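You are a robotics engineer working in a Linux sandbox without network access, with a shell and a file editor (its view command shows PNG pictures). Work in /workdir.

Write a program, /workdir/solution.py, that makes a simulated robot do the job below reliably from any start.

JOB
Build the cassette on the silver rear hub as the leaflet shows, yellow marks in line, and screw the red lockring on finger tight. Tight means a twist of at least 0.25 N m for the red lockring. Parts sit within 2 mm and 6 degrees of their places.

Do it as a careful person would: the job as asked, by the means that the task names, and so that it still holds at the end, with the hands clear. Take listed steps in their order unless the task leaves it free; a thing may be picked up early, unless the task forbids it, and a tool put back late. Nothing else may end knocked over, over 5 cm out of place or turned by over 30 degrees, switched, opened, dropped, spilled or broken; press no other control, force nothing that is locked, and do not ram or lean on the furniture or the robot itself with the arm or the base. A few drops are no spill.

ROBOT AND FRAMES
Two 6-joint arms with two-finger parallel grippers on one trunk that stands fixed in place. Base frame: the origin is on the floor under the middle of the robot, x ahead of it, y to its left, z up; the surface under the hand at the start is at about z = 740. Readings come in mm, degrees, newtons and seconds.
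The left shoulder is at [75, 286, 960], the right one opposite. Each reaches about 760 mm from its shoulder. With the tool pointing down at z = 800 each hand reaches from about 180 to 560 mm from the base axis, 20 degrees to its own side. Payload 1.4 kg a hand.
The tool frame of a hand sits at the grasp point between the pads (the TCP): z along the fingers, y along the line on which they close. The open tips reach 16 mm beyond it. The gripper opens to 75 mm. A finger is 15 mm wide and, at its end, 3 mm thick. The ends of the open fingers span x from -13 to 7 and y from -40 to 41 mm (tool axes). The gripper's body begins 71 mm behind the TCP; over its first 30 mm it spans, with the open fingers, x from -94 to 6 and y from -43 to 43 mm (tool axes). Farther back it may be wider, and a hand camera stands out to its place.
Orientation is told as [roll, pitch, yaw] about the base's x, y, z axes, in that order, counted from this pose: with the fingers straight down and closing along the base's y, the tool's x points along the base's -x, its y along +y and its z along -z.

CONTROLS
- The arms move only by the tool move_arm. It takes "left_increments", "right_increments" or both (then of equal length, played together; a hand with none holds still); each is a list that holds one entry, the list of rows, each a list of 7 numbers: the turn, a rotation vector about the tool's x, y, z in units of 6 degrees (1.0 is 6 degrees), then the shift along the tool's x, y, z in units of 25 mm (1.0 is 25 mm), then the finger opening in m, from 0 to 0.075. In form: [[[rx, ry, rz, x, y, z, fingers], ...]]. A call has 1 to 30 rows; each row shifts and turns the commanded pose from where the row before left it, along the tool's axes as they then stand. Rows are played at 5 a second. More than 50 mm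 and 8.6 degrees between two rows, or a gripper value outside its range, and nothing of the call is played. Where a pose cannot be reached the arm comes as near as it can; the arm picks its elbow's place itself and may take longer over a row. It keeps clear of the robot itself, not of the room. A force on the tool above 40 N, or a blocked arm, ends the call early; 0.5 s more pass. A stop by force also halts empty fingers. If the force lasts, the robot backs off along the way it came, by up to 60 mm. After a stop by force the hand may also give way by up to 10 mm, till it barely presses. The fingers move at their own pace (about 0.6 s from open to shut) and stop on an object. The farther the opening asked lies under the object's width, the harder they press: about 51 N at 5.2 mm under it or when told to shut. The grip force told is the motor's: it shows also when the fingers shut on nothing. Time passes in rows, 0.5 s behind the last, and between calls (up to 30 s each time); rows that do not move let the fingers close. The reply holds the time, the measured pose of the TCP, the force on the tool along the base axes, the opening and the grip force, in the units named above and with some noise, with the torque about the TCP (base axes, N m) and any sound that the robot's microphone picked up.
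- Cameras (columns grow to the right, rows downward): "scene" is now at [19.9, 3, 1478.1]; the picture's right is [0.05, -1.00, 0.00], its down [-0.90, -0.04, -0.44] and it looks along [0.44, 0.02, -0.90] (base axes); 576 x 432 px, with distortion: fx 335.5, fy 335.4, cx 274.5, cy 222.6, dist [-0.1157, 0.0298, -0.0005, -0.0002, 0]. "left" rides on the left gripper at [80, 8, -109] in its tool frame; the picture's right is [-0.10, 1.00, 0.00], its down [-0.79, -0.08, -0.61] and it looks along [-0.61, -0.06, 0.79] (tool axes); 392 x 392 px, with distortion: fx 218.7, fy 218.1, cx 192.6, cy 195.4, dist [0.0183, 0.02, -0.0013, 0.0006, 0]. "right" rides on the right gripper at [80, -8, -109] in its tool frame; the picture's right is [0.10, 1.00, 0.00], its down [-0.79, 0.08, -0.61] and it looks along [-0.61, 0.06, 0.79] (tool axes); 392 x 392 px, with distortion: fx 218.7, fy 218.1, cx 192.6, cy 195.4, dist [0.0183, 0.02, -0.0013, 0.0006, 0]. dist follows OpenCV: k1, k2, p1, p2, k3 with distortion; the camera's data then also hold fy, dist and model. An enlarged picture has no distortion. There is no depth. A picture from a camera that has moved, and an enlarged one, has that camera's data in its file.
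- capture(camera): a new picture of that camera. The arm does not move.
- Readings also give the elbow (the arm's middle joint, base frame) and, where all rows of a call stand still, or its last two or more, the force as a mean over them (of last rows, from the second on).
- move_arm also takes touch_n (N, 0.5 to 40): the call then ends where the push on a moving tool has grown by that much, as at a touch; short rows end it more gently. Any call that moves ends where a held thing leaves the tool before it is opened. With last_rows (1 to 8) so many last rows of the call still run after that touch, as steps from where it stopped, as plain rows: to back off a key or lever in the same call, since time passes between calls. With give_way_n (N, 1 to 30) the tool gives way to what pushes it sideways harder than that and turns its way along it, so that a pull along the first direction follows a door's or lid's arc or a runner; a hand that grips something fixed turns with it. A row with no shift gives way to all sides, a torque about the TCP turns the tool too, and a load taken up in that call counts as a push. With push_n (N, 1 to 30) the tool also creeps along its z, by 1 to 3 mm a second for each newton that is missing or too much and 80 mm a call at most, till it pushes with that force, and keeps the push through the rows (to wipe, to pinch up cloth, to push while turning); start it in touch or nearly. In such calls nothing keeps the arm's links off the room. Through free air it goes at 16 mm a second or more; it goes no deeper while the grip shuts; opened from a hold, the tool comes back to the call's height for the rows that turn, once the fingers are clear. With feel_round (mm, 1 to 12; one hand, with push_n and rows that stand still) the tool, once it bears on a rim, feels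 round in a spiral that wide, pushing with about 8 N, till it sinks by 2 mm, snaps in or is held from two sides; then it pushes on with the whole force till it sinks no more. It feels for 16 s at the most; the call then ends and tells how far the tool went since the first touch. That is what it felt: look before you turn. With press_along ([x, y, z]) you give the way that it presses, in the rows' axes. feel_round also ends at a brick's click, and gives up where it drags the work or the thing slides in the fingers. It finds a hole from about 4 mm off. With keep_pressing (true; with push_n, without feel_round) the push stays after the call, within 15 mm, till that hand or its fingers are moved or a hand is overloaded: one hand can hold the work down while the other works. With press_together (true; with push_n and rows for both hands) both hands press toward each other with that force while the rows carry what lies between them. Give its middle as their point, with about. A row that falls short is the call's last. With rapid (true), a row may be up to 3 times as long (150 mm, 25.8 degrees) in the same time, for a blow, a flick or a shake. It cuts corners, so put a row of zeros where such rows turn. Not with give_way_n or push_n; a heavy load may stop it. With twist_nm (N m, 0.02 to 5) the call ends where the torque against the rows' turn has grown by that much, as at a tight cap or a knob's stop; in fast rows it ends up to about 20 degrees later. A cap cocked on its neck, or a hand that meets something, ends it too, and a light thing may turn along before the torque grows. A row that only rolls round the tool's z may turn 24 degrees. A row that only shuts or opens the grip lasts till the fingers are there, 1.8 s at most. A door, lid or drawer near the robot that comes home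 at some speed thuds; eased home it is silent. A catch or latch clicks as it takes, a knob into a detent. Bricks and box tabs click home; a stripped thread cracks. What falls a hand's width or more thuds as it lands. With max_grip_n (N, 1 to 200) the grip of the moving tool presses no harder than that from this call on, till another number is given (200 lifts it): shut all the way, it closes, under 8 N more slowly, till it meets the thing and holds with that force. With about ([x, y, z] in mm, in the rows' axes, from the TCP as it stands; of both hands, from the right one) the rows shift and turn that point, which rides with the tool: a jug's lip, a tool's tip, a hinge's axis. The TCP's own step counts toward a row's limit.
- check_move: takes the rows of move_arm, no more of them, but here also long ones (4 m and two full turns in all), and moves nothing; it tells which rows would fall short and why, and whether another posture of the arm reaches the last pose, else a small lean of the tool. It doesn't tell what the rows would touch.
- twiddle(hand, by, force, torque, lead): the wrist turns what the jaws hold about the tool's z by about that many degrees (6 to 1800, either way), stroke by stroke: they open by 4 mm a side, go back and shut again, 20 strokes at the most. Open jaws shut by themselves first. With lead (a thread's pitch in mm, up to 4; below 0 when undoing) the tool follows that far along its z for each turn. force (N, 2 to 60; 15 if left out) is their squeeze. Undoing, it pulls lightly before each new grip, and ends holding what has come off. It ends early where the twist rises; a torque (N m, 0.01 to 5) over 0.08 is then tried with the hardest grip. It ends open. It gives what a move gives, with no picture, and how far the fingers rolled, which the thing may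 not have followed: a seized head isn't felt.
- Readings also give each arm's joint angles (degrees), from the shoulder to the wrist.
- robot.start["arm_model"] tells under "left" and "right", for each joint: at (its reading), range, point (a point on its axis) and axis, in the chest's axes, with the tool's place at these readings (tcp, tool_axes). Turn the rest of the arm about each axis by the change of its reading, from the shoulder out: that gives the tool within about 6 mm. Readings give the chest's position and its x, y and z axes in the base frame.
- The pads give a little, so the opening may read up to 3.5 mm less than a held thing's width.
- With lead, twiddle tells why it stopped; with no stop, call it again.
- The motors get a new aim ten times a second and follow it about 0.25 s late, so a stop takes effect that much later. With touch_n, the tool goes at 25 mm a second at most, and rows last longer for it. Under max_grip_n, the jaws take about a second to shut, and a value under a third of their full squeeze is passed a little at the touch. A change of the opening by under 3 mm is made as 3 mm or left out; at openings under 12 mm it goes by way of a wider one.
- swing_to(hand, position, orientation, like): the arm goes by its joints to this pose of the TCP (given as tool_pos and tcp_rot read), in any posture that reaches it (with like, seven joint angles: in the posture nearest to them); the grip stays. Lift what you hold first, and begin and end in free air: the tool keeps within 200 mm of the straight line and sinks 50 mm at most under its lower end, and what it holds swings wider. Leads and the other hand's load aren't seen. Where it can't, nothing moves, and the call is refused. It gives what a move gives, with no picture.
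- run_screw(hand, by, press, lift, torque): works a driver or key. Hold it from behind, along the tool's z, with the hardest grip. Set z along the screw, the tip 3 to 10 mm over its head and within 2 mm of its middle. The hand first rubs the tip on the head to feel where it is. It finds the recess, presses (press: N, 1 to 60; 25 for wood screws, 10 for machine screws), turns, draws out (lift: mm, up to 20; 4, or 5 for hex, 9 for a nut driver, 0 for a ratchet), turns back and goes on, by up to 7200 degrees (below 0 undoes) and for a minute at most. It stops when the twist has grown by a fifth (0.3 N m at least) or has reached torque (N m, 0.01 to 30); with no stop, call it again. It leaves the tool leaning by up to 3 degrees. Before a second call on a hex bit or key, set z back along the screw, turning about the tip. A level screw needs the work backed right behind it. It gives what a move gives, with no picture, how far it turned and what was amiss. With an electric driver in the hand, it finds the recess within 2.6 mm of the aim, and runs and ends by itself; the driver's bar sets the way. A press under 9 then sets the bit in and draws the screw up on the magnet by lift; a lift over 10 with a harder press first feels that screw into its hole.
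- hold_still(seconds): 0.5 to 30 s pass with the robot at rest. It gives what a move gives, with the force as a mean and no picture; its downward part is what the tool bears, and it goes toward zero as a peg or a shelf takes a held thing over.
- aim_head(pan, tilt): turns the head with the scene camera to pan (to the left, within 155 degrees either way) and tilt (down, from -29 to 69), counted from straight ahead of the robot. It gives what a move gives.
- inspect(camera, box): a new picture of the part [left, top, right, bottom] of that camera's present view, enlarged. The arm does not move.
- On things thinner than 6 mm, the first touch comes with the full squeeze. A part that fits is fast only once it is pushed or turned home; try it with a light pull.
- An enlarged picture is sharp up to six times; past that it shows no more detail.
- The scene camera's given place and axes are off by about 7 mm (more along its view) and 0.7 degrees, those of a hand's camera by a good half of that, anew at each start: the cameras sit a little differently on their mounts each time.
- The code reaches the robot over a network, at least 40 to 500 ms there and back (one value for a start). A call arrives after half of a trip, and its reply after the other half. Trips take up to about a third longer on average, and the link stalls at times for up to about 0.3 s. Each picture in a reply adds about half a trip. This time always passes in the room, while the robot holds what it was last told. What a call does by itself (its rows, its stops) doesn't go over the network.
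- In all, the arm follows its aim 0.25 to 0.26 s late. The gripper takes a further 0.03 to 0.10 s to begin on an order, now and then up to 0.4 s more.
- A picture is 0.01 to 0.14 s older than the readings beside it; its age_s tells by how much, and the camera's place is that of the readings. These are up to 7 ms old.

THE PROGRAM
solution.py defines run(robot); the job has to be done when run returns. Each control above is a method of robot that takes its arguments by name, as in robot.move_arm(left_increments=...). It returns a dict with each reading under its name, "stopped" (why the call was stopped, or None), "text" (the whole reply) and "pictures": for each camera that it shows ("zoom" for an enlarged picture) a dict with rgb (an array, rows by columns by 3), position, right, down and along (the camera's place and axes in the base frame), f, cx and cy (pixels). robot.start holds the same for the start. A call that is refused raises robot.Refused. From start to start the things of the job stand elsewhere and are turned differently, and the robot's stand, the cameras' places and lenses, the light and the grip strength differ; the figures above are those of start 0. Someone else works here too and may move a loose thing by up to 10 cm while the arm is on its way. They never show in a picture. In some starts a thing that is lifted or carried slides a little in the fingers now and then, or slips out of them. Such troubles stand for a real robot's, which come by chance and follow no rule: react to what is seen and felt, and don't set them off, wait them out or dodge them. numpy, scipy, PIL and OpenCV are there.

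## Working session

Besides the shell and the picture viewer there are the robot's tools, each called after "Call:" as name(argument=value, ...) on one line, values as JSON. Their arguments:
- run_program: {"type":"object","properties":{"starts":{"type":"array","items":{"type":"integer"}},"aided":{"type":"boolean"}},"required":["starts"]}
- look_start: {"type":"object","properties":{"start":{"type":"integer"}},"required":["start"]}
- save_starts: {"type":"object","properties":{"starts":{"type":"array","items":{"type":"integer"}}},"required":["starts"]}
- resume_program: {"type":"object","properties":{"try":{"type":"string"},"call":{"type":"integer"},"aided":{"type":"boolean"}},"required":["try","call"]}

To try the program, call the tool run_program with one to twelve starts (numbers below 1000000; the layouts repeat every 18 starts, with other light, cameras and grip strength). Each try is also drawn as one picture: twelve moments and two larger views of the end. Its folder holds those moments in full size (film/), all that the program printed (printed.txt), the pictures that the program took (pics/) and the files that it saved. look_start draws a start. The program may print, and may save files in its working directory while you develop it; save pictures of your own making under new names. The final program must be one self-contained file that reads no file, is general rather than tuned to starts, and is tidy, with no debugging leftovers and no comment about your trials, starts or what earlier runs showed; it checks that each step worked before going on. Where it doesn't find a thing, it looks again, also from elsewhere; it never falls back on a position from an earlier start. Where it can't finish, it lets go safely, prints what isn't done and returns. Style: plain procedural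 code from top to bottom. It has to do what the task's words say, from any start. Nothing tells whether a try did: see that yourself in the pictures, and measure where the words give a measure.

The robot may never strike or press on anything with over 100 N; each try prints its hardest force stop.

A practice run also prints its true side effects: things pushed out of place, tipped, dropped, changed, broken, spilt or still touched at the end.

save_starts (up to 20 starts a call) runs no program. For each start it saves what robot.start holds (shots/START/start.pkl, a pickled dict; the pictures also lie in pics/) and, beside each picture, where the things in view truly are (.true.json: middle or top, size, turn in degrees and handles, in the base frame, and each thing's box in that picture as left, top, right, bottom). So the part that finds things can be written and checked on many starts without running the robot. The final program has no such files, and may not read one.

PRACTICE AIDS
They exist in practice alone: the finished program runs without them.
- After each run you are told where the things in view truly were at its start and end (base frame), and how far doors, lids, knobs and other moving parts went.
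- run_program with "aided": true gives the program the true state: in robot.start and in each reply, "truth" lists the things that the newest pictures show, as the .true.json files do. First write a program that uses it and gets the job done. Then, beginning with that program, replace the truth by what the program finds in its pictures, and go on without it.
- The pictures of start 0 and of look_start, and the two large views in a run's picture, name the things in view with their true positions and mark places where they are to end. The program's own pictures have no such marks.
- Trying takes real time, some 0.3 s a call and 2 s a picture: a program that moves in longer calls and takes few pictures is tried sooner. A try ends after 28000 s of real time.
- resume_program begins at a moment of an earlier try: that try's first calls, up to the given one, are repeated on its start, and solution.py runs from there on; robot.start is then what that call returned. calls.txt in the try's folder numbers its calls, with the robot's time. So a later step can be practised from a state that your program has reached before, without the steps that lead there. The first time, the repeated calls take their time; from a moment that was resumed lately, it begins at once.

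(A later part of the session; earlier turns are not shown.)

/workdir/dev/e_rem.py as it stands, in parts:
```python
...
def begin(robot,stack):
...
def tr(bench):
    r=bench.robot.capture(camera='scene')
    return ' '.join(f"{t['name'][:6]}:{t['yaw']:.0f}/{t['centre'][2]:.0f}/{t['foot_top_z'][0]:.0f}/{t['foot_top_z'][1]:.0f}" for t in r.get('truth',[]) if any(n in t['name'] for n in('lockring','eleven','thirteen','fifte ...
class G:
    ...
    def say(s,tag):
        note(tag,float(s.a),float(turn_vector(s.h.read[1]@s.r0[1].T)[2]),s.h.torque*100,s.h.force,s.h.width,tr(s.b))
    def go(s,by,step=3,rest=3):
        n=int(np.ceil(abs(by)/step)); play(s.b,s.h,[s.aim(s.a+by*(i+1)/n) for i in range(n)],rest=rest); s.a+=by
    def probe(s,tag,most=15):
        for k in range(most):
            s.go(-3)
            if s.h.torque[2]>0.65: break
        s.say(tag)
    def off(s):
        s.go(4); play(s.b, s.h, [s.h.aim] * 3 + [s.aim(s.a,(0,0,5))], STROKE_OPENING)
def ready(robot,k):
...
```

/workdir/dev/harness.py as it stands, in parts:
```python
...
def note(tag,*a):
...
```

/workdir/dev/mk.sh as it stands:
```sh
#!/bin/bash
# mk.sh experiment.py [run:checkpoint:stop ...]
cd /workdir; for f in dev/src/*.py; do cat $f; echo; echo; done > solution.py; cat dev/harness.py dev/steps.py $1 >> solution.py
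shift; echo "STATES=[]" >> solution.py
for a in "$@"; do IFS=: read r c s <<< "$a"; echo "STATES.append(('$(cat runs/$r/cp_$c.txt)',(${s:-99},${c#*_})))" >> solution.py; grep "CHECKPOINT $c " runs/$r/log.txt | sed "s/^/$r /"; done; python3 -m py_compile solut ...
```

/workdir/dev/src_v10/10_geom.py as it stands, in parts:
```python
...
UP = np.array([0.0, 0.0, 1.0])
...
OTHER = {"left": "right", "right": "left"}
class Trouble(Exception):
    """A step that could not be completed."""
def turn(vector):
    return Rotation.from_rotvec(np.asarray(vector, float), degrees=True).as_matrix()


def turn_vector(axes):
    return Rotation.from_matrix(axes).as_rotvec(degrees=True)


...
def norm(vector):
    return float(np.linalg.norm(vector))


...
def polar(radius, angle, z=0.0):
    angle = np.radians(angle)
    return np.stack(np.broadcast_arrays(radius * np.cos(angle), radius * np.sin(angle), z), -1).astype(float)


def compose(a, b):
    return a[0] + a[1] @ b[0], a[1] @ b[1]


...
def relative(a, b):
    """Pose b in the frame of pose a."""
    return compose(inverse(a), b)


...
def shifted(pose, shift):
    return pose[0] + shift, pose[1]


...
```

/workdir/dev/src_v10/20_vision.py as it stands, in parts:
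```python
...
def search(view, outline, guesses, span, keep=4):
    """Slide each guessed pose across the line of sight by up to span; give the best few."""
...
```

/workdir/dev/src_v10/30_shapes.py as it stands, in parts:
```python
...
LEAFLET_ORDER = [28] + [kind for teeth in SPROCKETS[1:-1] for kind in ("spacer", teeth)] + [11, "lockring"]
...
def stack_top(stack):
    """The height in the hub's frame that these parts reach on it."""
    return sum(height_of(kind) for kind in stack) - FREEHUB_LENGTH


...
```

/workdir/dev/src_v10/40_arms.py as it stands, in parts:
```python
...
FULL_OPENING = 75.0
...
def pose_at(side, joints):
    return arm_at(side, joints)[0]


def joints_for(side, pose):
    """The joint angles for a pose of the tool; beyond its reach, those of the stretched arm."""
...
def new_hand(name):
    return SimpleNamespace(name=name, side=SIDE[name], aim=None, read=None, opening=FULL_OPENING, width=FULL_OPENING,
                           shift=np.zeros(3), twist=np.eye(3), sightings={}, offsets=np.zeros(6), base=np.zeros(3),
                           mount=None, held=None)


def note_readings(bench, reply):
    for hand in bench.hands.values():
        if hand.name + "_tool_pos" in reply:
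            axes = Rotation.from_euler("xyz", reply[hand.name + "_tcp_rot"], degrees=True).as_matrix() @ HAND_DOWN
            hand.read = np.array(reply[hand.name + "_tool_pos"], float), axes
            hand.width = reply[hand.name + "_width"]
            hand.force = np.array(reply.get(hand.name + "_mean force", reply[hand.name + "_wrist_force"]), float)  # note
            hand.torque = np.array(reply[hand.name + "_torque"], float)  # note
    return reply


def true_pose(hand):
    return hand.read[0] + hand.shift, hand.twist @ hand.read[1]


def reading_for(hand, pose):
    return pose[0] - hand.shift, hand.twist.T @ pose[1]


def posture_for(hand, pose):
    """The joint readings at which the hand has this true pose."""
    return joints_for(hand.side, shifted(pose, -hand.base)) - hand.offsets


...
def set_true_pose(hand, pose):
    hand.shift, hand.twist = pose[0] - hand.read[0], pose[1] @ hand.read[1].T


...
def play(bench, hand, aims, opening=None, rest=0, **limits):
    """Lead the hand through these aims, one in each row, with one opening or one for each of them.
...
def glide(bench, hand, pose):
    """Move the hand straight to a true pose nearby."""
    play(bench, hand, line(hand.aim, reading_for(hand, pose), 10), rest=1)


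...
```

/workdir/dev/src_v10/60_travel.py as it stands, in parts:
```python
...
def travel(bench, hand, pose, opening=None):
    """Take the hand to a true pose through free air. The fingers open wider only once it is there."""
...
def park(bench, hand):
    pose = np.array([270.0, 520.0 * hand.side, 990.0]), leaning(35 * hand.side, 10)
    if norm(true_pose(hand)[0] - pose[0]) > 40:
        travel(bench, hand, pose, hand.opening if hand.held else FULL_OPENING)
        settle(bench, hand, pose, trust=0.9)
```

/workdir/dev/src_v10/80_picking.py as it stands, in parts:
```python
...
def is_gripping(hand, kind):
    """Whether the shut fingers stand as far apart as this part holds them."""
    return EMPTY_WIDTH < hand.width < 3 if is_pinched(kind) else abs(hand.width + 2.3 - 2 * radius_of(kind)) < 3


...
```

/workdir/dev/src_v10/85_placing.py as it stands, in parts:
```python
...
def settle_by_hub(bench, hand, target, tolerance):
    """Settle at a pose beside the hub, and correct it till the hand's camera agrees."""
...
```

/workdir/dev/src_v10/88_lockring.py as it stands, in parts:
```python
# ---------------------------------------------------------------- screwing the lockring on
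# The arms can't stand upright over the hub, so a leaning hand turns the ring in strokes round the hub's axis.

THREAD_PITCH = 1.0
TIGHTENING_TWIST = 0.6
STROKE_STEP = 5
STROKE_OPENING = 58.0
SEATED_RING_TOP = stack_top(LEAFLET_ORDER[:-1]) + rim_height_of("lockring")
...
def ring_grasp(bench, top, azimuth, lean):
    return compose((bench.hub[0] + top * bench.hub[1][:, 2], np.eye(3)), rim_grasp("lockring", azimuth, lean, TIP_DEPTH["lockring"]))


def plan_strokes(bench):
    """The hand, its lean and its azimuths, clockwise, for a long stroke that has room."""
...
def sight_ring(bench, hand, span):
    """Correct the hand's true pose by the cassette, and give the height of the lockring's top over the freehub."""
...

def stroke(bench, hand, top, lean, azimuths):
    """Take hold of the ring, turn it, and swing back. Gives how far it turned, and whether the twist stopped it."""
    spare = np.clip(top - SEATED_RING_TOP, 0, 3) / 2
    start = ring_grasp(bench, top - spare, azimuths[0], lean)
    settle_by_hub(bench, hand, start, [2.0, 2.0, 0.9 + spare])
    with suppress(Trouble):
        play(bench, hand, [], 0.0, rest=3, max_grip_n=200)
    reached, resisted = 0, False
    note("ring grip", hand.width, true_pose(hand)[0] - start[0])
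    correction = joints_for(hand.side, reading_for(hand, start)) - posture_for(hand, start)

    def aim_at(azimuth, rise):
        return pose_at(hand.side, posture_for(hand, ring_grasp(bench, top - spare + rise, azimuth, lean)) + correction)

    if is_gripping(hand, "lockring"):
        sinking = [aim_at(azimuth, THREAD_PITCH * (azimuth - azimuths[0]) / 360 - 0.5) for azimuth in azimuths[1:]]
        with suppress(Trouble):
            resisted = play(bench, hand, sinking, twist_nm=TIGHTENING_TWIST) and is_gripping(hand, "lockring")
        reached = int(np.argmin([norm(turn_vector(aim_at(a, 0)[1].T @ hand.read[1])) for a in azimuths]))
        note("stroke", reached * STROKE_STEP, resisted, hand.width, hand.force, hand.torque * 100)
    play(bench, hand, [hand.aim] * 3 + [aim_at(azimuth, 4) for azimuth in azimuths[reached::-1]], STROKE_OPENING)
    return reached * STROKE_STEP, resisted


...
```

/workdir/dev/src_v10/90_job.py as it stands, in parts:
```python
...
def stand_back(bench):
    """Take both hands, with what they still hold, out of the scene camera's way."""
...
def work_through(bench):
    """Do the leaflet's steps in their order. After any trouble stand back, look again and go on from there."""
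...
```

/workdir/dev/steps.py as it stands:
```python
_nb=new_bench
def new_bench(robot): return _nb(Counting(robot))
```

Call:
resume_program(try="061_start409", call=805, aided=true)

```text
start 409: the program ran to its end; ended at 2112 s after 146 calls; force stops 0; side effects: none; picture: runs/068_start409/film.png
truly, at the start (base frame, mm): twenty-eight-tooth sprocket middle [450.0, 420.0, 770.0], turned -78.0 degrees; black spacer ring middle [275.0, -30.0, 772.0], turned -90.0 degrees; twenty-four-tooth sprocket middle [455.0, 265.0, 770.0], turned -105.0 degrees; black spacer ring middle [275.0, -105.0, 772.0], turned -90.0 degrees; twenty-one-tooth sprocket middle [290.0, 430.0, 770.0], turned -70.0 degrees; black spacer ring middle [275.0, -180.0, 772.0], turned -90.0 degrees; nineteen-tooth sprocket middle [305.0, 305.0, 770.0], turned -98.0 degrees; black spacer ring middle [360.0, -30.0, 772.0], turned -90.0 degrees; seventeen-tooth sprocket middle [465.0, -45.0, 770.0], turned -76.0 degrees; black spacer ring middle [360.0, -105.0, 772.0], turned -90.0 degrees; fifteen-tooth sprocket middle [290.0, 195.0, 770.0], turned -108.0 degrees; black spacer ring middle [360.0, -180.0, 772.0], turned -90.0 degrees; thirteen-tooth sprocket middle [470.0, -240.0, 770.0], turned -81.0 degrees; eleven-tooth sprocket middle [470.0, -148.0, 771.0], turned -102.0 degrees; red lockring middle [325.0, -255.0, 766.0], turned -90.0 degrees; silver rear hub middle [435.0, 95.0, 819.0], turned -90.0 degrees
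truly, at the end (base frame, mm): twenty-eight-tooth sprocket middle [436.0, 96.0, 848.0], turned -90.0 degrees; twenty-four-tooth sprocket middle [436.0, 96.0, 853.0], turned -90.0 degrees; twenty-one-tooth sprocket middle [436.0, 96.0, 857.0], turned -91.0 degrees; nineteen-tooth sprocket middle [436.0, 96.0, 862.0], turned -91.0 degrees; seventeen-tooth sprocket middle [436.0, 96.0, 867.0], turned -90.0 degrees; fifteen-tooth sprocket middle [436.0, 96.0, 872.0], turned -91.0 degrees; thirteen-tooth sprocket middle [436.0, 96.0, 876.0], turned -90.0 degrees; eleven-tooth sprocket middle [436.0, 96.0, 880.0], turned -90.0 degrees; red lockring middle [436.0, 96.0, 881.0], turned -91.0 degrees
```

```bash
cd /workdir; grep -a -v -E "#|settled|tier" runs/068_start409/log.txt | cut -c1-250
```

```text
[2 0s] cal 0.89 [-7.   0.6  4.4] [-0.1 -0.   0.2]
[4 0s] cal 0.96 [ 5.4  0.1 -6.1] [0.  0.  0.3]
[15 1816s] survey 0 [436.7  96.1 880. ] -179.72 752.00
[33 1891s] grip 38.00 fiftee:-90/872/871/872 thirte:-90/876/875/877 eleven:-90/880/877/882 red lo:-88/881/876/886 silver:-90/819/749/888
[35 1895s] back 35.00 58.61 [ 5.  3. -4.] [-0.9  0.8 -0. ] 38.00 fiftee:-90/872/871/873 thirte:-90/876/875/877 eleven:-90/880/877/882 red lo:-29/881/876/887 silver:-90/819/749/888
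[42 1910s] pressed [ 0.2  0.6 -2. ] [-3.   1.4  6.1] fiftee:-90/872/871/873 thirte:-90/876/875/877 eleven:-90/880/877/882 red lo:-25/881/876/887 silver:-90/819/749/888
[44 1913s] released fiftee:-90/872/871/873 thirte:-90/876/875/877 eleven:-90/880/877/882 red lo:-25/881/876/887 silver:-90/819/749/888
[49 1925s] pressed [-0.2 -0.1 -2.7] [-2.5  1.3 12.7] fiftee:-90/872/871/873 thirte:-90/876/875/877 eleven:-90/880/877/882 red lo:-25/881/876/887 silver:-90/819/749/888
[51 1928s] released fiftee:-90/872/871/873 thirte:-90/876/875/877 eleven:-90/880/877/882 red lo:-25/881/876/887 silver:-90/819/749/888
[66 1959s] grip 38.00 fiftee:-90/872/871/873 thirte:-90/876/875/877 eleven:-90/880/877/882 red lo:-25/881/876/887 silver:-90/819/749/888
[76 1977s] after press -33.00 -66.68 [13. -5. 73.] [ 1.8 -2.2  1.7] 38.00 fiftee:-91/872/871/872 thirte:-91/876/875/877 eleven:-90/880/877/882 red lo:-91/881/876/886 silver:-90/819/749/888
[88 2002s] grip 46.90 fiftee:-90/872/871/873 thirte:-90/876/875/877 eleven:-90/880/877/882 red lo:-34/881/876/887 silver:-90/819/749/888
[90 2007s] shaken 31.00 1.30 [-17. -12. -26.] [-2.9  2.8 -0.2] 46.90 fiftee:-90/872/871/873 thirte:-90/876/875/877 eleven:-89/880/877/882 red lo:-34/881/876/887 silver:-90/819/749/888
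[92 2009s] let go fiftee:-90/872/871/873 thirte:-90/876/875/877 eleven:-89/880/877/882 red lo:-34/881/876/887 silver:-90/819/749/888
[107 2041s] grip 55.10 fiftee:-90/872/871/873 thirte:-90/876/875/877 eleven:-89/880/877/882 red lo:-34/881/876/887 silver:-90/819/749/888
[109 2046s] shaken 31.00 0.62 [-21. -14. -39.] [-2.9  2.6 -0.1] 55.10 fiftee:-90/872/871/873 thirte:-89/876/875/877 eleven:-89/880/877/882 red lo:-34/881/876/887 silver:-90/819/749/888
[111 2048s] let go fiftee:-90/872/871/873 thirte:-89/876/875/877 eleven:-89/880/877/882 red lo:-34/881/876/887 silver:-90/819/749/888
[120 2066s] grip 63.00 fiftee:-91/872/871/873 thirte:-90/876/875/877 eleven:-89/880/877/882 red lo:-34/881/876/887 silver:-90/819/749/888
[122 2071s] shaken 31.00 0.48 [  9.   5. -25.] [-3.   2.1 -0.1] 63.00 fiftee:-90/872/871/873 thirte:-89/876/875/877 eleven:-89/880/877/882 red lo:-33/881/876/887 silver:-90/819/749/888
[124 2073s] let go fiftee:-90/872/871/873 thirte:-89/876/875/877 eleven:-89/880/877/882 red lo:-33/881/876/887 silver:-90/819/749/888
[129 2082s] grip 38.00 fiftee:-90/872/871/873 thirte:-89/876/875/877 eleven:-89/880/877/882 red lo:-33/881/876/887 silver:-90/819/749/888
[137 2096s] after shaking -35.00 -60.10 [ 5. -1. 78.] [ 0.  -1.2  1.1] 38.00 fiftee:-91/872/871/872 thirte:-90/876/875/877 eleven:-90/880/877/882 red lo:-91/881/876/886 silver:-90/819/749/888
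```

```bash
cd /workdir; python3 - <<'E'
import glob,re,ast,collections
for f in sorted(glob.glob('runs/*/log.txt')):
    by=collections.defaultdict(list)
    for l in open(f,errors='ignore'):
        m=re.match(r'\[(\d+) \d+s\] (?:TRUTH|T) (\{.*\})',l)
        if m:
            try: by[m[1]].append(ast.literal_eval(m[2]))
            except Exception: pass
    last=None
    for c,ts in by.items():
        hub=[t for t in ts if 'hub' in t['name']]
        on=[t for t in ts if ('sprocket' in t['name'] or 'lockring' in t['name']) and 840<t['centre'][2]<892 and 'foot_top_z' in t]
        if len(on)>=6:
            on.sort(key=lambda t:t['centre'][2])
            s=' '.join(f"{t['foot_top_z'][0]%10:.0f}{t['centre'][2]%10:.0f}{t['foot_top_z'][1]%10:.0f}" for t in on)
            if s!=last: print(f[5:-8],c,s,on[0]['centre'][:2],hub and hub[0]['foot_top_z'],on[-1]['yaw'])
            last=s
E
```

```text
022_start1 656 789 234 678 123 678 012 567 791 283 [485.0, -5.0] [749.0, 888.0] -88.0
033_start26 758 789 234 678 123 678 123 667 702 627 [536.0, 45.0] [749.0, 888.0] 111.0
034_start37 601 789 234 678 123 678 012 567 792 273 [485.0, -5.0] [749.0, 888.0] -143.0
034_start38 555 789 234 778 123 678 112 [435.0, -55.0] [749.0, 888.0] -90.0
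034_start41 536 789 234 778 123 678 112 [435.0, -5.0] [749.0, 888.0] -90.0
034_start43 681 789 234 678 123 678 012 901 [485.0, -55.0] [749.0, 888.0] -90.0
035_start52 736 789 233 678 123 678 122 567 702 616 [485.0, -104.0] [749.0, 888.0] -93.0
035_start53 898 789 233 678 123 678 112 567 792 616 [535.0, -5.0] [749.0, 888.0] -133.0
041_start53 916 789 234 778 123 678 012 [536.0, -5.0] [749.0, 888.0] -90.0
042_start72 589 789 234 678 123 678 012 567 792 273 [435.0, -5.0] [749.0, 888.0] -150.0
045_start80 592 789 234 778 123 678 012 567 925 [535.0, 45.0] [749.0, 888.0] -90.0
060_start207 645 789 234 678 123 678 012 567 792 [535.0, -5.0] [749.0, 888.0] -90.0
060_start208 532 789 234 778 123 678 112 [535.0, 45.0] [749.0, 888.0] -90.0
060_start219 734 789 234 678 123 678 012 567 792 [485.0, 95.0] [749.0, 888.0] -90.0
060_start300 681 789 234 678 123 678 012 567 792 [485.0, -105.0] [749.0, 888.0] -90.0
065_start409 1 789 233 678 123 678 122 567 702 616 [436.0, 96.0] [] -88.0
```

```bash
cd /workdir; cat dev/e_ringbase.py > dev/e_rem.py; cat >> dev/e_rem.py <<'E'
def rapid(g,by,step):
    hand=g.h; n=int(np.ceil(abs(by)/step)); rows=[]
    for aim in [g.aim(g.a+by*(i+1)/n) for i in range(n)]+[g.aim(g.a+by)]*2:
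        shift, rotation = relative(hand.aim, aim)
        rows.append([float(v) for v in (*turn_vector(rotation) / 6, *shift / 25, 0)]); hand.aim=aim
    r=note_readings(g.b,g.b.robot.move_arm(**{hand.name+'_increments':[rows]},rapid=True)); g.a+=by
    if r['stopped']: hand.aim=hand.read
def run(robot):
    bench,hand,top,lean,a=ready(robot,12)
    g=G(bench,hand,top,lean,a); g.probe('first')
    base=g.aim(g.a); c=bench.hub[0]+top*UP-hand.shift
    def rocked(t):
        R=turn(t); return c+R@(base[0]-c),R@base[1]
    for amp in (3,6):
        play(bench,hand,[rocked(polar(amp,40*i)) for i in range(19)]+[base],rest=3); g.say('rocked')
    g.go(a+50-g.a,5); g.say('back'); rapid(g,-80,25); g.say('rapid')
    g.off()
    glide(bench, hand, shifted(true_pose(hand), 40 * UP))
    stand_back(bench)
E
dev/mk.sh dev/e_rem.py
```

```text
(no output)
```

Call:
resume_program(try="061_start409", call=805, aided=true)

```text
start 409: the program crashed; ended at 1916 s after 48 calls; force stops 0; side effects: none; picture: runs/069_start409/film.png
truly, at the start (base frame, mm): twenty-eight-tooth sprocket middle [450.0, 420.0, 770.0], turned -78.0 degrees; black spacer ring middle [275.0, -30.0, 772.0], turned -90.0 degrees; twenty-four-tooth sprocket middle [455.0, 265.0, 770.0], turned -105.0 degrees; black spacer ring middle [275.0, -105.0, 772.0], turned -90.0 degrees; twenty-one-tooth sprocket middle [290.0, 430.0, 770.0], turned -70.0 degrees; black spacer ring middle [275.0, -180.0, 772.0], turned -90.0 degrees; nineteen-tooth sprocket middle [305.0, 305.0, 770.0], turned -98.0 degrees; black spacer ring middle [360.0, -30.0, 772.0], turned -90.0 degrees; seventeen-tooth sprocket middle [465.0, -45.0, 770.0], turned -76.0 degrees; black spacer ring middle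 [360.0, -105.0, 772.0], turned -90.0 degrees; fifteen-tooth sprocket middle [290.0, 195.0, 770.0], turned -108.0 degrees; black spacer ring middle [360.0, -180.0, 772.0], turned -90.0 degrees; thirteen-tooth sprocket middle [470.0, -240.0, 770.0], turned -81.0 degrees; eleven-tooth sprocket middle [470.0, -148.0, 771.0], turned -102.0 degrees; red lockring middle [325.0, -255.0, 766.0], turned -90.0 degrees; silver rear hub middle [435.0, 95.0, 819.0], turned -90.0 degrees
truly, at the end (base frame, mm): twenty-eight-tooth sprocket middle [436.0, 96.0, 848.0], turned -90.0 degrees; twenty-four-tooth sprocket middle [436.0, 96.0, 853.0], turned -90.0 degrees; twenty-one-tooth sprocket middle [436.0, 96.0, 857.0], turned -91.0 degrees; nineteen-tooth sprocket middle [436.0, 96.0, 862.0], turned -91.0 degrees; seventeen-tooth sprocket middle [436.0, 96.0, 867.0], turned -90.0 degrees; fifteen-tooth sprocket middle [436.0, 96.0, 872.0], turned -91.0 degrees; thirteen-tooth sprocket middle [436.0, 96.0, 876.0], turned -90.0 degrees; eleven-tooth sprocket middle [436.0, 96.0, 880.0], turned -90.0 degrees; red lockring middle [436.0, 96.0, 881.0], turned -91.0 degrees; silver rear hub middle [436.0, 96.0, 819.0], turned -90.0 degrees; cassette job board middle [375.0, 95.0, 756.0], turned -90.0 degrees; cassette leaflet middle [688.0, 76.0, 873.0], turned -103.0 degrees
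Traceback (most recent call last):
  File "solution.py", line 2427, in run
    play(bench,hand,[rocked(polar(amp,40*i)) for i in range(19)]+[base],rest=3); g.say('rocked')
    ~~~~^^^^^^^^^^^^^^^^^^^^^^^^^^^^^^^^^^^^^^^^^^^^^^^^^^^^^^^^^^^^^^^^^^^^^^^
  File "solution.py", line 734, in play
    raise Trouble(f"the {hand.name} arm was {reply['stopped'] or 'short of its aim'}")
<run_path>.Trouble: the left arm was stopped in row 11 (left hand): the held thing left the tool; the commanded pose is now the measured one
```

```bash
cd /workdir; grep -a -v -E "#|settled|tier" runs/069_start409/log.txt | cut -c1-250
```

```text
[2 0s] cal 0.89 [-7.   0.6  4.4] [-0.1 -0.   0.2]
[4 0s] cal 0.96 [ 5.4  0.1 -6.1] [0.  0.  0.3]
[15 1815s] survey 0 [436.7  96.1 880. ] -179.72 752.00
[37 1900s] grip 37.60 fiftee:-90/872/871/872 thirte:-90/876/875/877 eleven:-90/880/877/882 red lo:-88/881/876/886 silver:-90/819/749/888
[41 1906s] first -29.00 -3.95 [ 1.  0. 77.] [-0.4 -1.5  0.5] 37.60 fiftee:-90/872/871/872 thirte:-90/876/875/877 eleven:-90/880/877/882 red lo:-91/881/876/886 silver:-90/819/749/888
[43 1912s] rocked -29.00 -6.31 [ 7. -3. 41.] [ 1.8 -1.8  1.6] 38.00 fiftee:-90/872/871/872 thirte:-90/876/875/877 eleven:-90/880/877/882 red lo:-91/881/876/886 silver:-90/819/749/888
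[44 1916s] STOPPED stopped in row 11 (left hand): the held thing left the tool; the commanded pose is now the measured one
```

```bash
cd /workdir; python3 - <<'E'
s=open('dev/e_rem.py').read()
i=s.index("def run(robot)")
s=s[:i]+'''def run(robot):
    bench,hand,top,lean,a=ready(robot,12)
    g=G(bench,hand,top,lean,a)
    for step in (8,16,25):
        try:
            g.go(a+48-g.a,5); g.say('back')
            if step==8: g.go(-80,8)
            else: rapid(g,-80 if step==16 else -75,step)
            g.say('rapid')
            if hand.width<30: break
            a=a+turn_vector(hand.read[1]@g.r0[1].T)[2]; g.r0=hand.read
        except Trouble as t: note('T',t); break
    g.off()
    glide(bench, hand, shifted(true_pose(hand), 40 * UP))
    stand_back(bench)
'''
open('dev/e_rem.py','w').write(s)
E
dev/mk.sh dev/e_rem.py
```

```text
(no output)
```

Call:
resume_program(try="061_start409", call=805, aided=true)

```text
start 409: the program ran to its end; ended at 1935 s after 56 calls; force stops 0; side effects: none; picture: runs/070_start409/film.png
truly, at the start (base frame, mm): twenty-eight-tooth sprocket middle [450.0, 420.0, 770.0], turned -78.0 degrees; black spacer ring middle [275.0, -30.0, 772.0], turned -90.0 degrees; twenty-four-tooth sprocket middle [455.0, 265.0, 770.0], turned -105.0 degrees; black spacer ring middle [275.0, -105.0, 772.0], turned -90.0 degrees; twenty-one-tooth sprocket middle [290.0, 430.0, 770.0], turned -70.0 degrees; black spacer ring middle [275.0, -180.0, 772.0], turned -90.0 degrees; nineteen-tooth sprocket middle [305.0, 305.0, 770.0], turned -98.0 degrees; black spacer ring middle [360.0, -30.0, 772.0], turned -90.0 degrees; seventeen-tooth sprocket middle [465.0, -45.0, 770.0], turned -76.0 degrees; black spacer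 ring middle [360.0, -105.0, 772.0], turned -90.0 degrees; fifteen-tooth sprocket middle [290.0, 195.0, 770.0], turned -108.0 degrees; black spacer ring middle [360.0, -180.0, 772.0], turned -90.0 degrees; thirteen-tooth sprocket middle [470.0, -240.0, 770.0], turned -81.0 degrees; eleven-tooth sprocket middle [470.0, -148.0, 771.0], turned -102.0 degrees; red lockring middle [325.0, -255.0, 766.0], turned -90.0 degrees; silver rear hub middle [435.0, 95.0, 819.0], turned -90.0 degrees
truly, at the end (base frame, mm): twenty-eight-tooth sprocket middle [436.0, 96.0, 848.0], turned -90.0 degrees; twenty-four-tooth sprocket middle [436.0, 96.0, 853.0], turned -90.0 degrees; twenty-one-tooth sprocket middle [436.0, 96.0, 857.0], turned -91.0 degrees; nineteen-tooth sprocket middle [436.0, 96.0, 862.0], turned -90.0 degrees; seventeen-tooth sprocket middle [436.0, 95.0, 867.0], turned -90.0 degrees; fifteen-tooth sprocket middle [436.0, 96.0, 872.0], turned -90.0 degrees; thirteen-tooth sprocket middle [436.0, 96.0, 876.0], turned -90.0 degrees; eleven-tooth sprocket middle [436.0, 96.0, 880.0], turned -90.0 degrees; red lockring middle [436.0, 96.0, 881.0], turned -91.0 degrees
```

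```bash
cd /workdir; grep -a -v -E "#|settled|tier" runs/070_start409/log.txt | cut -c1-250; sed -n '/^\[71[0-9] /,$p' runs/035_start52/log.txt | grep -a -v -E "hub hand|settled|tier|TRUTH.*(sprock|spacer|board|leaf)" | cut -c1-200
```

```text
[2 0s] cal 0.89 [-7.   0.6  4.4] [-0.1 -0.   0.2]
[4 0s] cal 0.96 [ 5.4  0.1 -6.1] [0.  0.  0.3]
[15 1815s] survey 0 [436.7  96.1 880. ] -179.72 752.00
[35 1896s] grip 37.30 fiftee:-90/872/871/872 thirte:-90/876/875/877 eleven:-90/880/877/882 red lo:-88/881/876/886 silver:-90/819/749/888
[37 1900s] back 33.00 47.18 [-9. -5. -1.] [-1.3  1.1 -0.2] 37.30 fiftee:-90/872/871/873 thirte:-90/876/875/877 eleven:-90/880/877/882 red lo:-41/881/876/887 silver:-90/819/749/888
[39 1904s] rapid -47.00 -29.04 [ 3. -2. 38.] [-2.5  0.1  0.3] 37.00 fiftee:-90/872/871/872 thirte:-90/876/875/877 eleven:-90/880/877/882 red lo:-91/881/876/886 silver:-90/819/749/888
[41 1908s] back 3.96 47.15 [-27.  -8.  -7.] [-1.7  1.2  0.2] 37.00 fiftee:-90/872/871/873 thirte:-90/876/875/877 eleven:-90/880/877/882 red lo:-44/881/876/887 silver:-90/819/749/888
[43 1911s] rapid -76.04 -28.96 [ 1. -9. 37.] [ 0.6 -0.4  1.1] 37.30 fiftee:-90/872/871/872 thirte:-90/876/875/877 eleven:-90/880/877/882 red lo:-91/881/876/886 silver:-90/819/749/888
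[45 1916s] back -25.00 46.97 [-26.   8.  -6.] [0.4 1.1 0.2] 37.30 fiftee:-90/872/871/873 thirte:-90/876/875/877 eleven:-90/880/877/882 red lo:-44/881/876/887 silver:-90/819/749/888
[47 1918s] rapid -100.00 -23.99 [ 1. -8. 32.] [0.6 1.5 0.3] 36.00 fiftee:-90/872/871/872 thirte:-90/876/875/877 eleven:-90/880/877/882 red lo:-91/881/876/886 silver:-90/819/749/888
[711 1391s] ring grip 37.80 [ 0.  -0.3 -0.2]
[712 1397s] stroke 125 False 37.20 [ 3.9 -0.1  2. ] [ 25. -10.  10.]
[714 1403s] ring #440 0.89 [ 0.1 -0.1  6. ]
[725 1425s] ring grip 37.60 [ 0.5  1.  -0.4]
[726 1432s] stroke 120 False 37.00 [-2.1 -1.  -1.2] [15. -5. 40.]
[728 1439s] ring #447 0.88 [-0.2 -0.1  5.7]
[735 1453s] STOPPED stopped in row 3 (right hand): the held thing left the tool; the commanded pose is now the measured one
[735 1453s] TROUBLE the right arm was stopped in row 3 (right hand): the held thing left the tool; the commanded pose is now the measured one
[736 1453s] TRUTH {'name': 'red lockring', 'centre': [485.0, -104.0, 881.0], 'yaw': -93.0, 'tilt': 0, 'foot_top_z': [876.0, 886.0]}
[736 1453s] TRUTH {'name': 'silver rear hub', 'centre': [485.0, -104.0, 819.0], 'yaw': -90.0, 'tilt': 0, 'foot_top_z': [749.0, 888.0]}
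[736 1453s] CHECKPOINT 15_1 736
[737 1456s] STOPPED stopped in row 6 (right hand): the held thing left the tool; the commanded pose is now the measured one
[750 1465s] survey 0 [ 492.4 -106.7  873. ] 178.96 742.14
[750 1465s] strokes right 10 75 -50
[752 1474s] ring #452 0.95 [-0.3 -0.2  5.5]
[754 1476s] ring #454 0.90 [-0.2 -0.1  5.6]
[759 1486s] ring grip 37.20 [0.6 0.1 0. ]
[760 1492s] STOPPED stopped in row 14 (right hand): the torque grew by the amount asked; the commanded pose is now the measured one
[760 1492s] stroke 60 True 37.00 [1.3 0.5 0.7] [-15.   0.  -5.]
[762 1496s] ring #458 0.87 [-0.2 -0.1  5.6]
[767 1506s] ring grip 37.00 [ 0.1 -0.5 -0.1]
[768 1507s] STOPPED stopped in row 3 (right hand): the torque grew by the amount asked; the commanded pose is now the measured one
[768 1507s] stroke 5 True 37.00 [0.1 0.  0.4] [ 0.  9. -5.]
[770 1509s] ring #462 0.87 [-0.2 -0.2  5.6]
```

```bash
cd /workdir; cat dev/e_ringbase.py > dev/e_rem.py; cat >> dev/e_rem.py <<'E'
def run(robot):
    bench,hand,top,lean,a=ready(robot,25)
    _,_,azimuths=plan_strokes(bench); azimuths=[a+125-5*i for i in range(26)]
    for n in (3,20):
        for k in range(n):
            stroke(bench,hand,top,lean,azimuths[::-1]); top=sight_ring(bench,hand,4); note('undone',top,tr(bench))
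        play(bench,hand,[reading_for(hand,ring_grasp(bench,top+4,z,lean)) for z in azimuths[::-1]])
        top=sight_ring(bench,hand,8)
        for k in range(n+3):
            t,r=stroke(bench,hand,top,lean,azimuths); top=sight_ring(bench,hand,4); note('done',t,r,top,tr(bench))
            if r: break
        if 'lo:-9' not in tr(bench) and 'lo:-8' not in tr(bench): break
        play(bench,hand,[reading_for(hand,ring_grasp(bench,top+4,z,lean)) for z in azimuths])
        top=sight_ring(bench,hand,8)
    glide(bench, hand, shifted(true_pose(hand), 40 * UP))
    stand_back(bench)
E
dev/mk.sh dev/e_rem.py
```

```text
(no output)
```

Call:
resume_program(try="061_start409", call=805, aided=true)

```text
start 409: the program ran to its end; ended at 2103 s after 114 calls; force stops 0; side effects: none; picture: runs/071_start409/film.png
truly, at the start (base frame, mm): twenty-eight-tooth sprocket middle [450.0, 420.0, 770.0], turned -78.0 degrees; black spacer ring middle [275.0, -30.0, 772.0], turned -90.0 degrees; twenty-four-tooth sprocket middle [455.0, 265.0, 770.0], turned -105.0 degrees; black spacer ring middle [275.0, -105.0, 772.0], turned -90.0 degrees; twenty-one-tooth sprocket middle [290.0, 430.0, 770.0], turned -70.0 degrees; black spacer ring middle [275.0, -180.0, 772.0], turned -90.0 degrees; nineteen-tooth sprocket middle [305.0, 305.0, 770.0], turned -98.0 degrees; black spacer ring middle [360.0, -30.0, 772.0], turned -90.0 degrees; seventeen-tooth sprocket middle [465.0, -45.0, 770.0], turned -76.0 degrees; black spacer ring middle [360.0, -105.0, 772.0], turned -90.0 degrees; fifteen-tooth sprocket middle [290.0, 195.0, 770.0], turned -108.0 degrees; black spacer ring middle [360.0, -180.0, 772.0], turned -90.0 degrees; thirteen-tooth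 sprocket middle [470.0, -240.0, 770.0], turned -81.0 degrees; eleven-tooth sprocket middle [470.0, -148.0, 771.0], turned -102.0 degrees; red lockring middle [325.0, -255.0, 766.0], turned -90.0 degrees; silver rear hub middle [435.0, 95.0, 819.0], turned -90.0 degrees
truly, at the end (base frame, mm): twenty-eight-tooth sprocket middle [436.0, 96.0, 848.0], turned -90.0 degrees; twenty-four-tooth sprocket middle [436.0, 96.0, 853.0], turned -91.0 degrees; twenty-one-tooth sprocket middle [436.0, 96.0, 857.0], turned -91.0 degrees; nineteen-tooth sprocket middle [436.0, 96.0, 862.0], turned -91.0 degrees; seventeen-tooth sprocket middle [436.0, 96.0, 867.0], turned -90.0 degrees; fifteen-tooth sprocket middle [436.0, 96.0, 871.0], turned -91.0 degrees; thirteen-tooth sprocket middle [436.0, 96.0, 876.0], turned -91.0 degrees; eleven-tooth sprocket middle [436.0, 96.0, 879.0], turned -91.0 degrees; red lockring middle [436.0, 96.0, 881.0], turned -148.0 degrees
```

```bash
cd /workdir; grep -a -E "done|STOP" runs/071_start409/log.txt | cut -c1-250
```

```text
[41 1916s] undone 5.96 fiftee:-90/872/871/873 thirte:-90/876/876/877 eleven:-90/880/877/882 red lo:36/882/876/887 silver:-90/819/749/888
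[54 1950s] undone 6.33 fiftee:-90/872/871/873 thirte:-90/876/876/877 eleven:-90/880/877/882 red lo:160/882/877/887 silver:-90/819/749/888
[65 1979s] undone 6.66 fiftee:-90/872/871/873 thirte:-90/876/876/877 eleven:-90/880/877/882 red lo:-76/882/877/888 silver:-90/819/749/888
[76 2011s] done 125 False 6.34 fiftee:-90/872/871/873 thirte:-90/876/876/877 eleven:-90/880/877/882 red lo:160/882/877/887 silver:-90/819/749/888
[89 2045s] done 125 False 5.88 fiftee:-90/872/871/873 thirte:-90/876/876/877 eleven:-90/880/877/882 red lo:36/882/876/887 silver:-90/819/749/888
[98 2070s] done 125 False 5.65 fiftee:-91/872/871/872 thirte:-91/876/875/877 eleven:-91/880/877/882 red lo:-89/881/876/886 silver:-90/819/749/888
[102 2085s] STOPPED stopped in row 13 (left hand): the torque grew by the amount asked; the commanded pose is now the measured one
[105 2089s] done 60 True 5.59 fiftee:-91/871/871/872 thirte:-91/876/875/877 eleven:-91/879/877/882 red lo:-148/881/876/886 silver:-90/819/749/888
```

```bash
cd /workdir
python3 - <<'E'
p='dev/src/88_lockring.py'
s=open(p).read()
s=s[:s.index("def stroke(")]
s=s.replace("TIGHTENING_TWIST = 0.6\n","TIGHTENING_TWIST = 0.6\nHOLDING_TWIST = 0.45\n")
s=s.replace("round the hub's axis.\n","round the hub's axis.\n# The twists are readings, which hold up to 0.2 N m of the joints' friction.\n")
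s+='''def ring_aims(bench, hand, top, lean, azimuth):
    """For a hand that has its bearings at this azimuth, a function that gives its aim at any azimuth and rise."""
    start = ring_grasp(bench, top, azimuth, lean)
    correction = joints_for(hand.side, reading_for(hand, start)) - posture_for(hand, start)
    return lambda angle, rise: pose_at(hand.side, posture_for(hand, ring_grasp(bench, top + rise, angle, lean)) + correction)


def grip_ring(bench, hand, top, lean, azimuth):
    """Shut the fingers on the ring at this azimuth. Gives the aims round it."""
    spare = np.clip(top - SEATED_RING_TOP, 0, 3) / 2
    start = ring_grasp(bench, top - spare, azimuth, lean)
    settle_by_hub(bench, hand, start, [2.0, 2.0, 0.9 + spare])
    with suppress(Trouble):
        play(bench, hand, [], 0.0, rest=3, max_grip_n=200)
    note("ring grip", hand.width, true_pose(hand)[0] - start[0])
    return ring_aims(bench, hand, top - spare, lean, azimuth)


def swing_back(bench, hand, aim_at, azimuths):
    """Open the fingers, go round the ring to the first of these azimuths, and give the height of its top."""
    reached = np.argmin([norm(turn_vector(aim_at(azimuth, 0)[1].T @ hand.read[1])) for azimuth in azimuths])
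    note("swing", reached * STROKE_STEP)
    play(bench, hand, [hand.aim] * 3 + [aim_at(azimuth, 4) for azimuth in azimuths[reached::-1]], STROKE_OPENING)
    set_true_pose(hand, compose(ring_grasp(bench, aim_at.top + 4, azimuths[0], aim_at.lean), relative(hand.aim, hand.read)))
    return sight_ring(bench, hand, 4)
'''
print(s[-400:])
E
sed -n '/^def is_gripping/,/^def /p' dev/src/*.py; grep -n "def compose\|def relative\|def between\|def shifted" -A3 dev/src/10_geom.py
python3 - <<'E'
import glob,re,numpy as np
T=[]
for f in glob.glob('/workdir/runs/05[3-7]*/log.txt')+glob.glob('/workdir/runs/060*/log.txt')+glob.glob('/workdir/runs/04[25]*/log.txt'):
    top=99;v=[]
    for l in open(f,errors='ignore'):
        m=re.search(r'\] ring #\d+ \S+ \[(.*)\]',l)
        if m: top=float(m[1].split()[-1])
        m=re.search(r'\] stroke (\d+) False (\S+) \[.*\] \[(.*)\]',l)
        if m and top>6.5 and float(m[2])>30: v.append(float(m[3].split()[-1]))
    if v: T.append((np.median(v),np.max(v),np.std(v)))
T=np.array(T); print(len(T)); print(np.percentile(T,[0,10,50,90,100],axis=0))
E
```

```text
rm(turn_vector(aim_at(azimuth, 0)[1].T @ hand.read[1])) for azimuth in azimuths])
    note("swing", reached * STROKE_STEP)
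    play(bench, hand, [hand.aim] * 3 + [aim_at(azimuth, 4) for azimuth in azimuths[reached::-1]], STROKE_OPENING)
    set_true_pose(hand, compose(ring_grasp(bench, aim_at.top + 4, azimuths[0], aim_at.lean), relative(hand.aim, hand.read)))
    return sight_ring(bench, hand, 4)

def is_gripping(hand, kind):
    """Whether the shut fingers stand as far apart as this part holds them."""
    return EMPTY_WIDTH < hand.width < 3 if is_pinched(kind) else abs(hand.width + 2.3 - 2 * radius_of(kind)) < 3


def back_off(bench, hand, part, take):
61:def compose(a, b):
62-    return a[0] + a[1] @ b[0], a[1] @ b[1]
63-
64-
--
69:def relative(a, b):
70-    """Pose b in the frame of pose a."""
71-    return compose(inverse(a), b)
72-
--
79:def shifted(pose, shift):
80-    return pose[0] + shift, pose[1]
81-
82-
83:def between(a, b, share):
84-    return a[0] + (b[0] - a[0]) * share, turn(turn_vector(b[1] @ a[1].T) * share) @ a[1]
85-
86-
45
[[ 4.          8.          1.2226602 ]
 [ 5.          9.          1.99119073]
 [ 6.5        11.          2.62974439]
 [ 8.         13.          3.16555888]
 [ 9.         20.          3.9810663 ]]
```

```bash
cd /workdir; python3 - <<'E'
p='dev/src/88_lockring.py'
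s=open(p).read()
s=s[:s.index("def stroke(")]
s=s.replace("TIGHTENING_TWIST = 0.6\n","TIGHTENING_TWIST = 0.6\nHOLDING_TWIST = 0.45\n")
s=s.replace("round the hub's axis.\n","round the hub's axis.\n# The twists are readings, of which up to 0.2 N m is the joints' friction.\n")
s+='''def come_to_ring(bench, hand, lean, azimuth):
    """Bring the open fingers to just over the ring, and give the height of its top."""
    travel(bench, hand, ring_grasp(bench, stack_top(LEAFLET_ORDER) + 31, azimuth, lean), STROKE_OPENING)
    glide(bench, hand, ring_grasp(bench, sight_ring(bench, hand, 15) + 8, azimuth, lean))
    return sight_ring(bench, hand, 4)


def grip_ring(bench, hand, top, lean, azimuth):
    """Shut the fingers on the ring. Gives a function for the hand's aim at any azimuth and rise from there."""
    spare = np.clip(top - SEATED_RING_TOP, 0, 3) / 2
    start = ring_grasp(bench, top - spare, azimuth, lean)
    settle_by_hub(bench, hand, start, [2.0, 2.0, 0.9 + spare])
    with suppress(Trouble):
        play(bench, hand, [], 0.0, rest=3, max_grip_n=200)
    note("ring grip", hand.width, true_pose(hand)[0] - start[0])
    correction = joints_for(hand.side, reading_for(hand, start)) - posture_for(hand, start)

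    def aim_at(angle, rise):
        return pose_at(hand.side, posture_for(hand, ring_grasp(bench, top - spare + rise, angle, lean)) + correction)

    return aim_at


def swing_back(bench, hand, aim_at, azimuths):
    """Open the fingers and go round the ring to the first of these azimuths."""
    reached = np.argmin([norm(turn_vector(aim_at(azimuth, 0)[1].T @ hand.read[1])) for azimuth in azimuths])
    note("stroke", reached * STROKE_STEP, hand.width, hand.force, hand.torque * 100)
    play(bench, hand, [hand.aim] * 3 + [aim_at(azimuth, 4) for azimuth in azimuths[reached::-1]], STROKE_OPENING)


def stroke(bench, hand, top, lean, azimuths):
    """Take hold of the ring, turn it, and swing back. Tells whether the twist stopped it."""
    aim_at, resisted = grip_ring(bench, hand, top, lean, azimuths[0]), False
    if is_gripping(hand, "lockring"):
        along_thread = [aim_at(azimuth, THREAD_PITCH * (azimuth - azimuths[0]) / 360 - 0.5) for azimuth in azimuths[1:]]
        with suppress(Trouble):
            resisted = play(bench, hand, along_thread, twist_nm=TIGHTENING_TWIST)
    swing_back(bench, hand, aim_at, azimuths)
    return resisted


def twist_ring(bench, hand, aim_at, angles, wanted):
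    """Turn the held ring from angle to angle till it meets the wanted twist, which is negative for undoing.
    Gives whether it did, and the angle reached."""
    for angle in angles:
        with suppress(Trouble):
            play(bench, hand, [aim_at(angle, -0.3)], rest=2)
        note("twist", angle, hand.width, hand.torque[2])
        if not is_gripping(hand, "lockring"):
            break
        if hand.torque[2] / wanted > 1:
            return True, angle
    return False, angle


def tighten(bench, hand, top, lean, azimuths):
    """Turn the ring on in small steps, and then try it backward. Tells for each way whether it met the twist."""
    aim_at = grip_ring(bench, hand, top, lean, azimuths[3])
    stopped, angle = twist_ring(bench, hand, aim_at, np.arange(azimuths[3], azimuths[-1], -2.5), TIGHTENING_TWIST)
    holds, _ = twist_ring(bench, hand, aim_at, angle + np.arange(4, 19, 1.5), -HOLDING_TWIST)
    swing_back(bench, hand, aim_at, azimuths)
    return stopped, holds


def run_in(bench, hand, lean, azimuths):
    """Turn the ring in till it stops. Tells whether it is then down on the cassette and holds against undoing."""
    top = lowest = come_to_ring(bench, hand, lean, azimuths[0])
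    idle, stopped, holds = 0, False, False
    while not (stopped or holds):
        if idle == 12:
            raise Trouble("the lockring doesn't draw down")
        resisted = stroke(bench, hand, top, lean, azimuths)
        top = sight_ring(bench, hand, 4)
        idle, lowest = (0, top) if top < lowest - 0.6 else (idle + 1, lowest)
        if resisted or idle > 3:
            stopped, holds = tighten(bench, hand, top, lean, azimuths)
            top = sight_ring(bench, hand, 4)
    glide(bench, hand, shifted(true_pose(hand), 40 * UP))
    return holds and top < SEATED_RING_TOP + 1.2


def undo_turn(bench, hand, lean, azimuths):
    """Turn the ring back by a whole turn."""
    top = come_to_ring(bench, hand, lean, azimuths[-1])
    for _ in range(0, 360, np.ptp(azimuths)):
        stroke(bench, hand, top, lean, azimuths[::-1])
        top = sight_ring(bench, hand, 4)
    glide(bench, hand, shifted(true_pose(hand), 40 * UP))


def screw_down(bench):
    """Screw the lockring tight. One that catches without holding is freed and run in anew."""
    hand, lean, azimuths = plan_strokes(bench)
    note("strokes", hand.name, lean, azimuths[0], azimuths[-1])
    park(bench, bench.hands[OTHER[hand.name]])
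    if not run_in(bench, hand, lean, azimuths):
        print("Turning the lockring back, because it has caught without holding.")
        undo_turn(bench, hand, lean, azimuths)
        if not run_in(bench, hand, lean, azimuths):
            raise Trouble("the lockring catches before it is tight")
'''
open(p,'w').write(s)
p='dev/src/40_arms.py'
s=open(p).read()
s=s.replace('''            hand.torque = np.array(reply[hand.name + "_torque"], float)  # note\n''','')
s=s.replace('''            hand.width = reply[hand.name + "_width"]\n''','''            hand.width, hand.torque = reply[hand.name + "_width"], np.array(reply[hand.name + "_torque"], float)\n''')
s=s.replace("opening=FULL_OPENING, width=FULL_OPENING,\n","opening=FULL_OPENING, width=FULL_OPENING, torque=np.zeros(3),\n")
open(p,'w').write(s)
E
cat dev/e_ringbase.py > dev/e_rem.py; cat >> dev/e_rem.py <<'E'
_sb=swing_back
def swing_back(bench,*a):
    _sb(bench,*a); note('truth',tr(bench))
def run(robot):
    bench=begin(robot,LEAFLET_ORDER)
    work_through(bench); print('tight')
    stand_back(bench)
E
dev/mk.sh dev/e_rem.py; grep -n "torque" dev/src/40_arms.py
```

```text
126:    return SimpleNamespace(name=name, side=SIDE[name], aim=None, read=None, opening=FULL_OPENING, width=FULL_OPENING, torque=np.zeros(3),
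136:            hand.width, hand.torque = reply[hand.name + "_width"], np.array(reply[hand.name + "_torque"], float)
195:            if "torque grew" in str(reply["stopped"]):
```

Call:
resume_program(try="061_start409", call=805, aided=true)

```text
start 409: the program ran to its end; ended at 2181 s after 164 calls; force stops 0; side effects: none; picture: runs/072_start409/film.png
truly, at the start (base frame, mm): twenty-eight-tooth sprocket middle [450.0, 420.0, 770.0], turned -78.0 degrees; black spacer ring middle [275.0, -30.0, 772.0], turned -90.0 degrees; twenty-four-tooth sprocket middle [455.0, 265.0, 770.0], turned -105.0 degrees; black spacer ring middle [275.0, -105.0, 772.0], turned -90.0 degrees; twenty-one-tooth sprocket middle [290.0, 430.0, 770.0], turned -70.0 degrees; black spacer ring middle [275.0, -180.0, 772.0], turned -90.0 degrees; nineteen-tooth sprocket middle [305.0, 305.0, 770.0], turned -98.0 degrees; black spacer ring middle [360.0, -30.0, 772.0], turned -90.0 degrees; seventeen-tooth sprocket middle [465.0, -45.0, 770.0], turned -76.0 degrees; black spacer ring middle [360.0, -105.0, 772.0], turned -90.0 degrees; fifteen-tooth sprocket middle [290.0, 195.0, 770.0], turned -108.0 degrees; black spacer ring middle [360.0, -180.0, 772.0], turned -90.0 degrees; thirteen-tooth sprocket middle [470.0, -240.0, 770.0], turned -81.0 degrees; eleven-tooth sprocket middle [470.0, -148.0, 771.0], turned -102.0 degrees; red lockring middle [325.0, -255.0, 766.0], turned -90.0 degrees; silver rear hub middle [435.0, 95.0, 819.0], turned -90.0 degrees
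truly, at the end (base frame, mm): twenty-eight-tooth sprocket middle [436.0, 96.0, 848.0], turned -90.0 degrees; twenty-four-tooth sprocket middle [436.0, 96.0, 853.0], turned -91.0 degrees; twenty-one-tooth sprocket middle [436.0, 96.0, 857.0], turned -91.0 degrees; nineteen-tooth sprocket middle [436.0, 96.0, 862.0], turned -91.0 degrees; seventeen-tooth sprocket middle [436.0, 96.0, 867.0], turned -91.0 degrees; fifteen-tooth sprocket middle [436.0, 96.0, 871.0], turned -91.0 degrees; thirteen-tooth sprocket middle [436.0, 96.0, 876.0], turned -91.0 degrees; eleven-tooth sprocket middle [436.0, 96.0, 879.0], turned -91.0 degrees; red lockring middle [436.0, 96.0, 881.0], turned -151.0 degrees
Turning the lockring back, because it has caught without holding.
tight
```

```bash
cd /workdir; cat > dev/tw.sh <<'E'
#!/bin/bash
# condensed lockring log
grep -a -E "\] (stroke|strokes|twist|truth|STOPPED|TROUBLE) " $1/log.txt | sed -n '/\] strokes /,$p' | tail -n ${2:-400} | awk '$3=="twist"{printf "%.0f:%s ", $4, $6; t=1; next} {if(t)print ""; t=0; print substr($0,1,170)}' | sed -E 's/fiftee.*eleven/11T/; s/stopped in row/row/; s/; the commanded.*//'
E
chmod +x dev/tw.sh; dev/tw.sh runs/072_start409; cat runs/072_start409/printed.txt
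```

```text
[23 1849s] strokes left 10 45 -80
[35 1894s] STOPPED row 3 (left hand): the torque grew by the amount asked
[35 1894s] stroke 5 37.30 [-0.3 -0.4 -0.2] [-7. -6. 10.]
[37 1896s] truth 11T:-90/880/877/882 red lo:-89/881/876/886 silver:-90/819/749/888
30:-0.05 28:0.07 25:0.34 22:0.12 20:0.16 18:0.15 15:0.27 12:0.39 10:0.62 14:0.09 16:-0.04 17:-0.13 18:-0.17 20:-0.14 22:-0.12 23:-0.14 24:-0.14 26:-0.11 28:-0.11 
[62 1937s] stroke 20 37.00 [-0.2  0.8  0.9] [-17.  -7. -11.]
[64 1940s] truth 11T:-90/880/877/882 red lo:-80/881/876/886 silver:-90/819/749/888
[78 1974s] stroke 125 38.00 [-3.   2.6 -0.2] [ 6.  4. -4.]
[80 1981s] truth 11T:-90/880/877/882 red lo:44/882/876/887 silver:-90/819/749/888
[85 1995s] stroke 125 38.00 [ 4.2 -2.3  2.5] [28. 38. -7.]
[87 2002s] truth 11T:-90/880/877/882 red lo:168/882/877/887 silver:-90/819/749/888
[92 2015s] stroke 125 37.30 [ 1.2 -2.6  0.6] [18. 28. -8.]
[94 2022s] truth 11T:-90/880/877/882 red lo:-68/882/877/888 silver:-90/819/749/888
[106 2052s] stroke 125 37.60 [-3.1  1.2 -0.6] [  4. -23.   4.]
[108 2059s] truth 11T:-90/880/877/882 red lo:169/882/877/887 silver:-90/819/749/888
[115 2077s] stroke 125 38.00 [-0.7  0.3 -0.1] [-1. 15.  4.]
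[117 2084s] truth 11T:-90/880/877/882 red lo:45/882/876/887 silver:-90/819/749/888
[124 2102s] stroke 125 38.00 [-1.7  0.6  0.9] [  6. -12.  12.]
[126 2109s] truth 11T:-91/880/877/882 red lo:-79/881/876/886 silver:-90/819/749/888
[133 2128s] STOPPED row 15 (left hand): the torque grew by the amount asked
[133 2128s] stroke 70 38.00 [0.2 1.6 0.3] [-13.   4.  -1.]
[135 2133s] truth 11T:-91/879/877/882 red lo:-148/881/876/886 silver:-90/819/749/888
30:-0.03 28:0.27 25:0.46 22:0.39 20:0.24 18:0.32 15:0.46 12:0.59 10:0.62 14:0.09 16:-0.07 17:-0.24 18:-0.46 
[154 2165s] stroke 30 37.00 [1.8 0.1 0.8] [  5.   9. -46.]
[156 2168s] truth 11T:-91/879/877/882 red lo:-151/881/876/886 silver:-90/819/749/888
Turning the lockring back, because it has caught without holding.
tight
```

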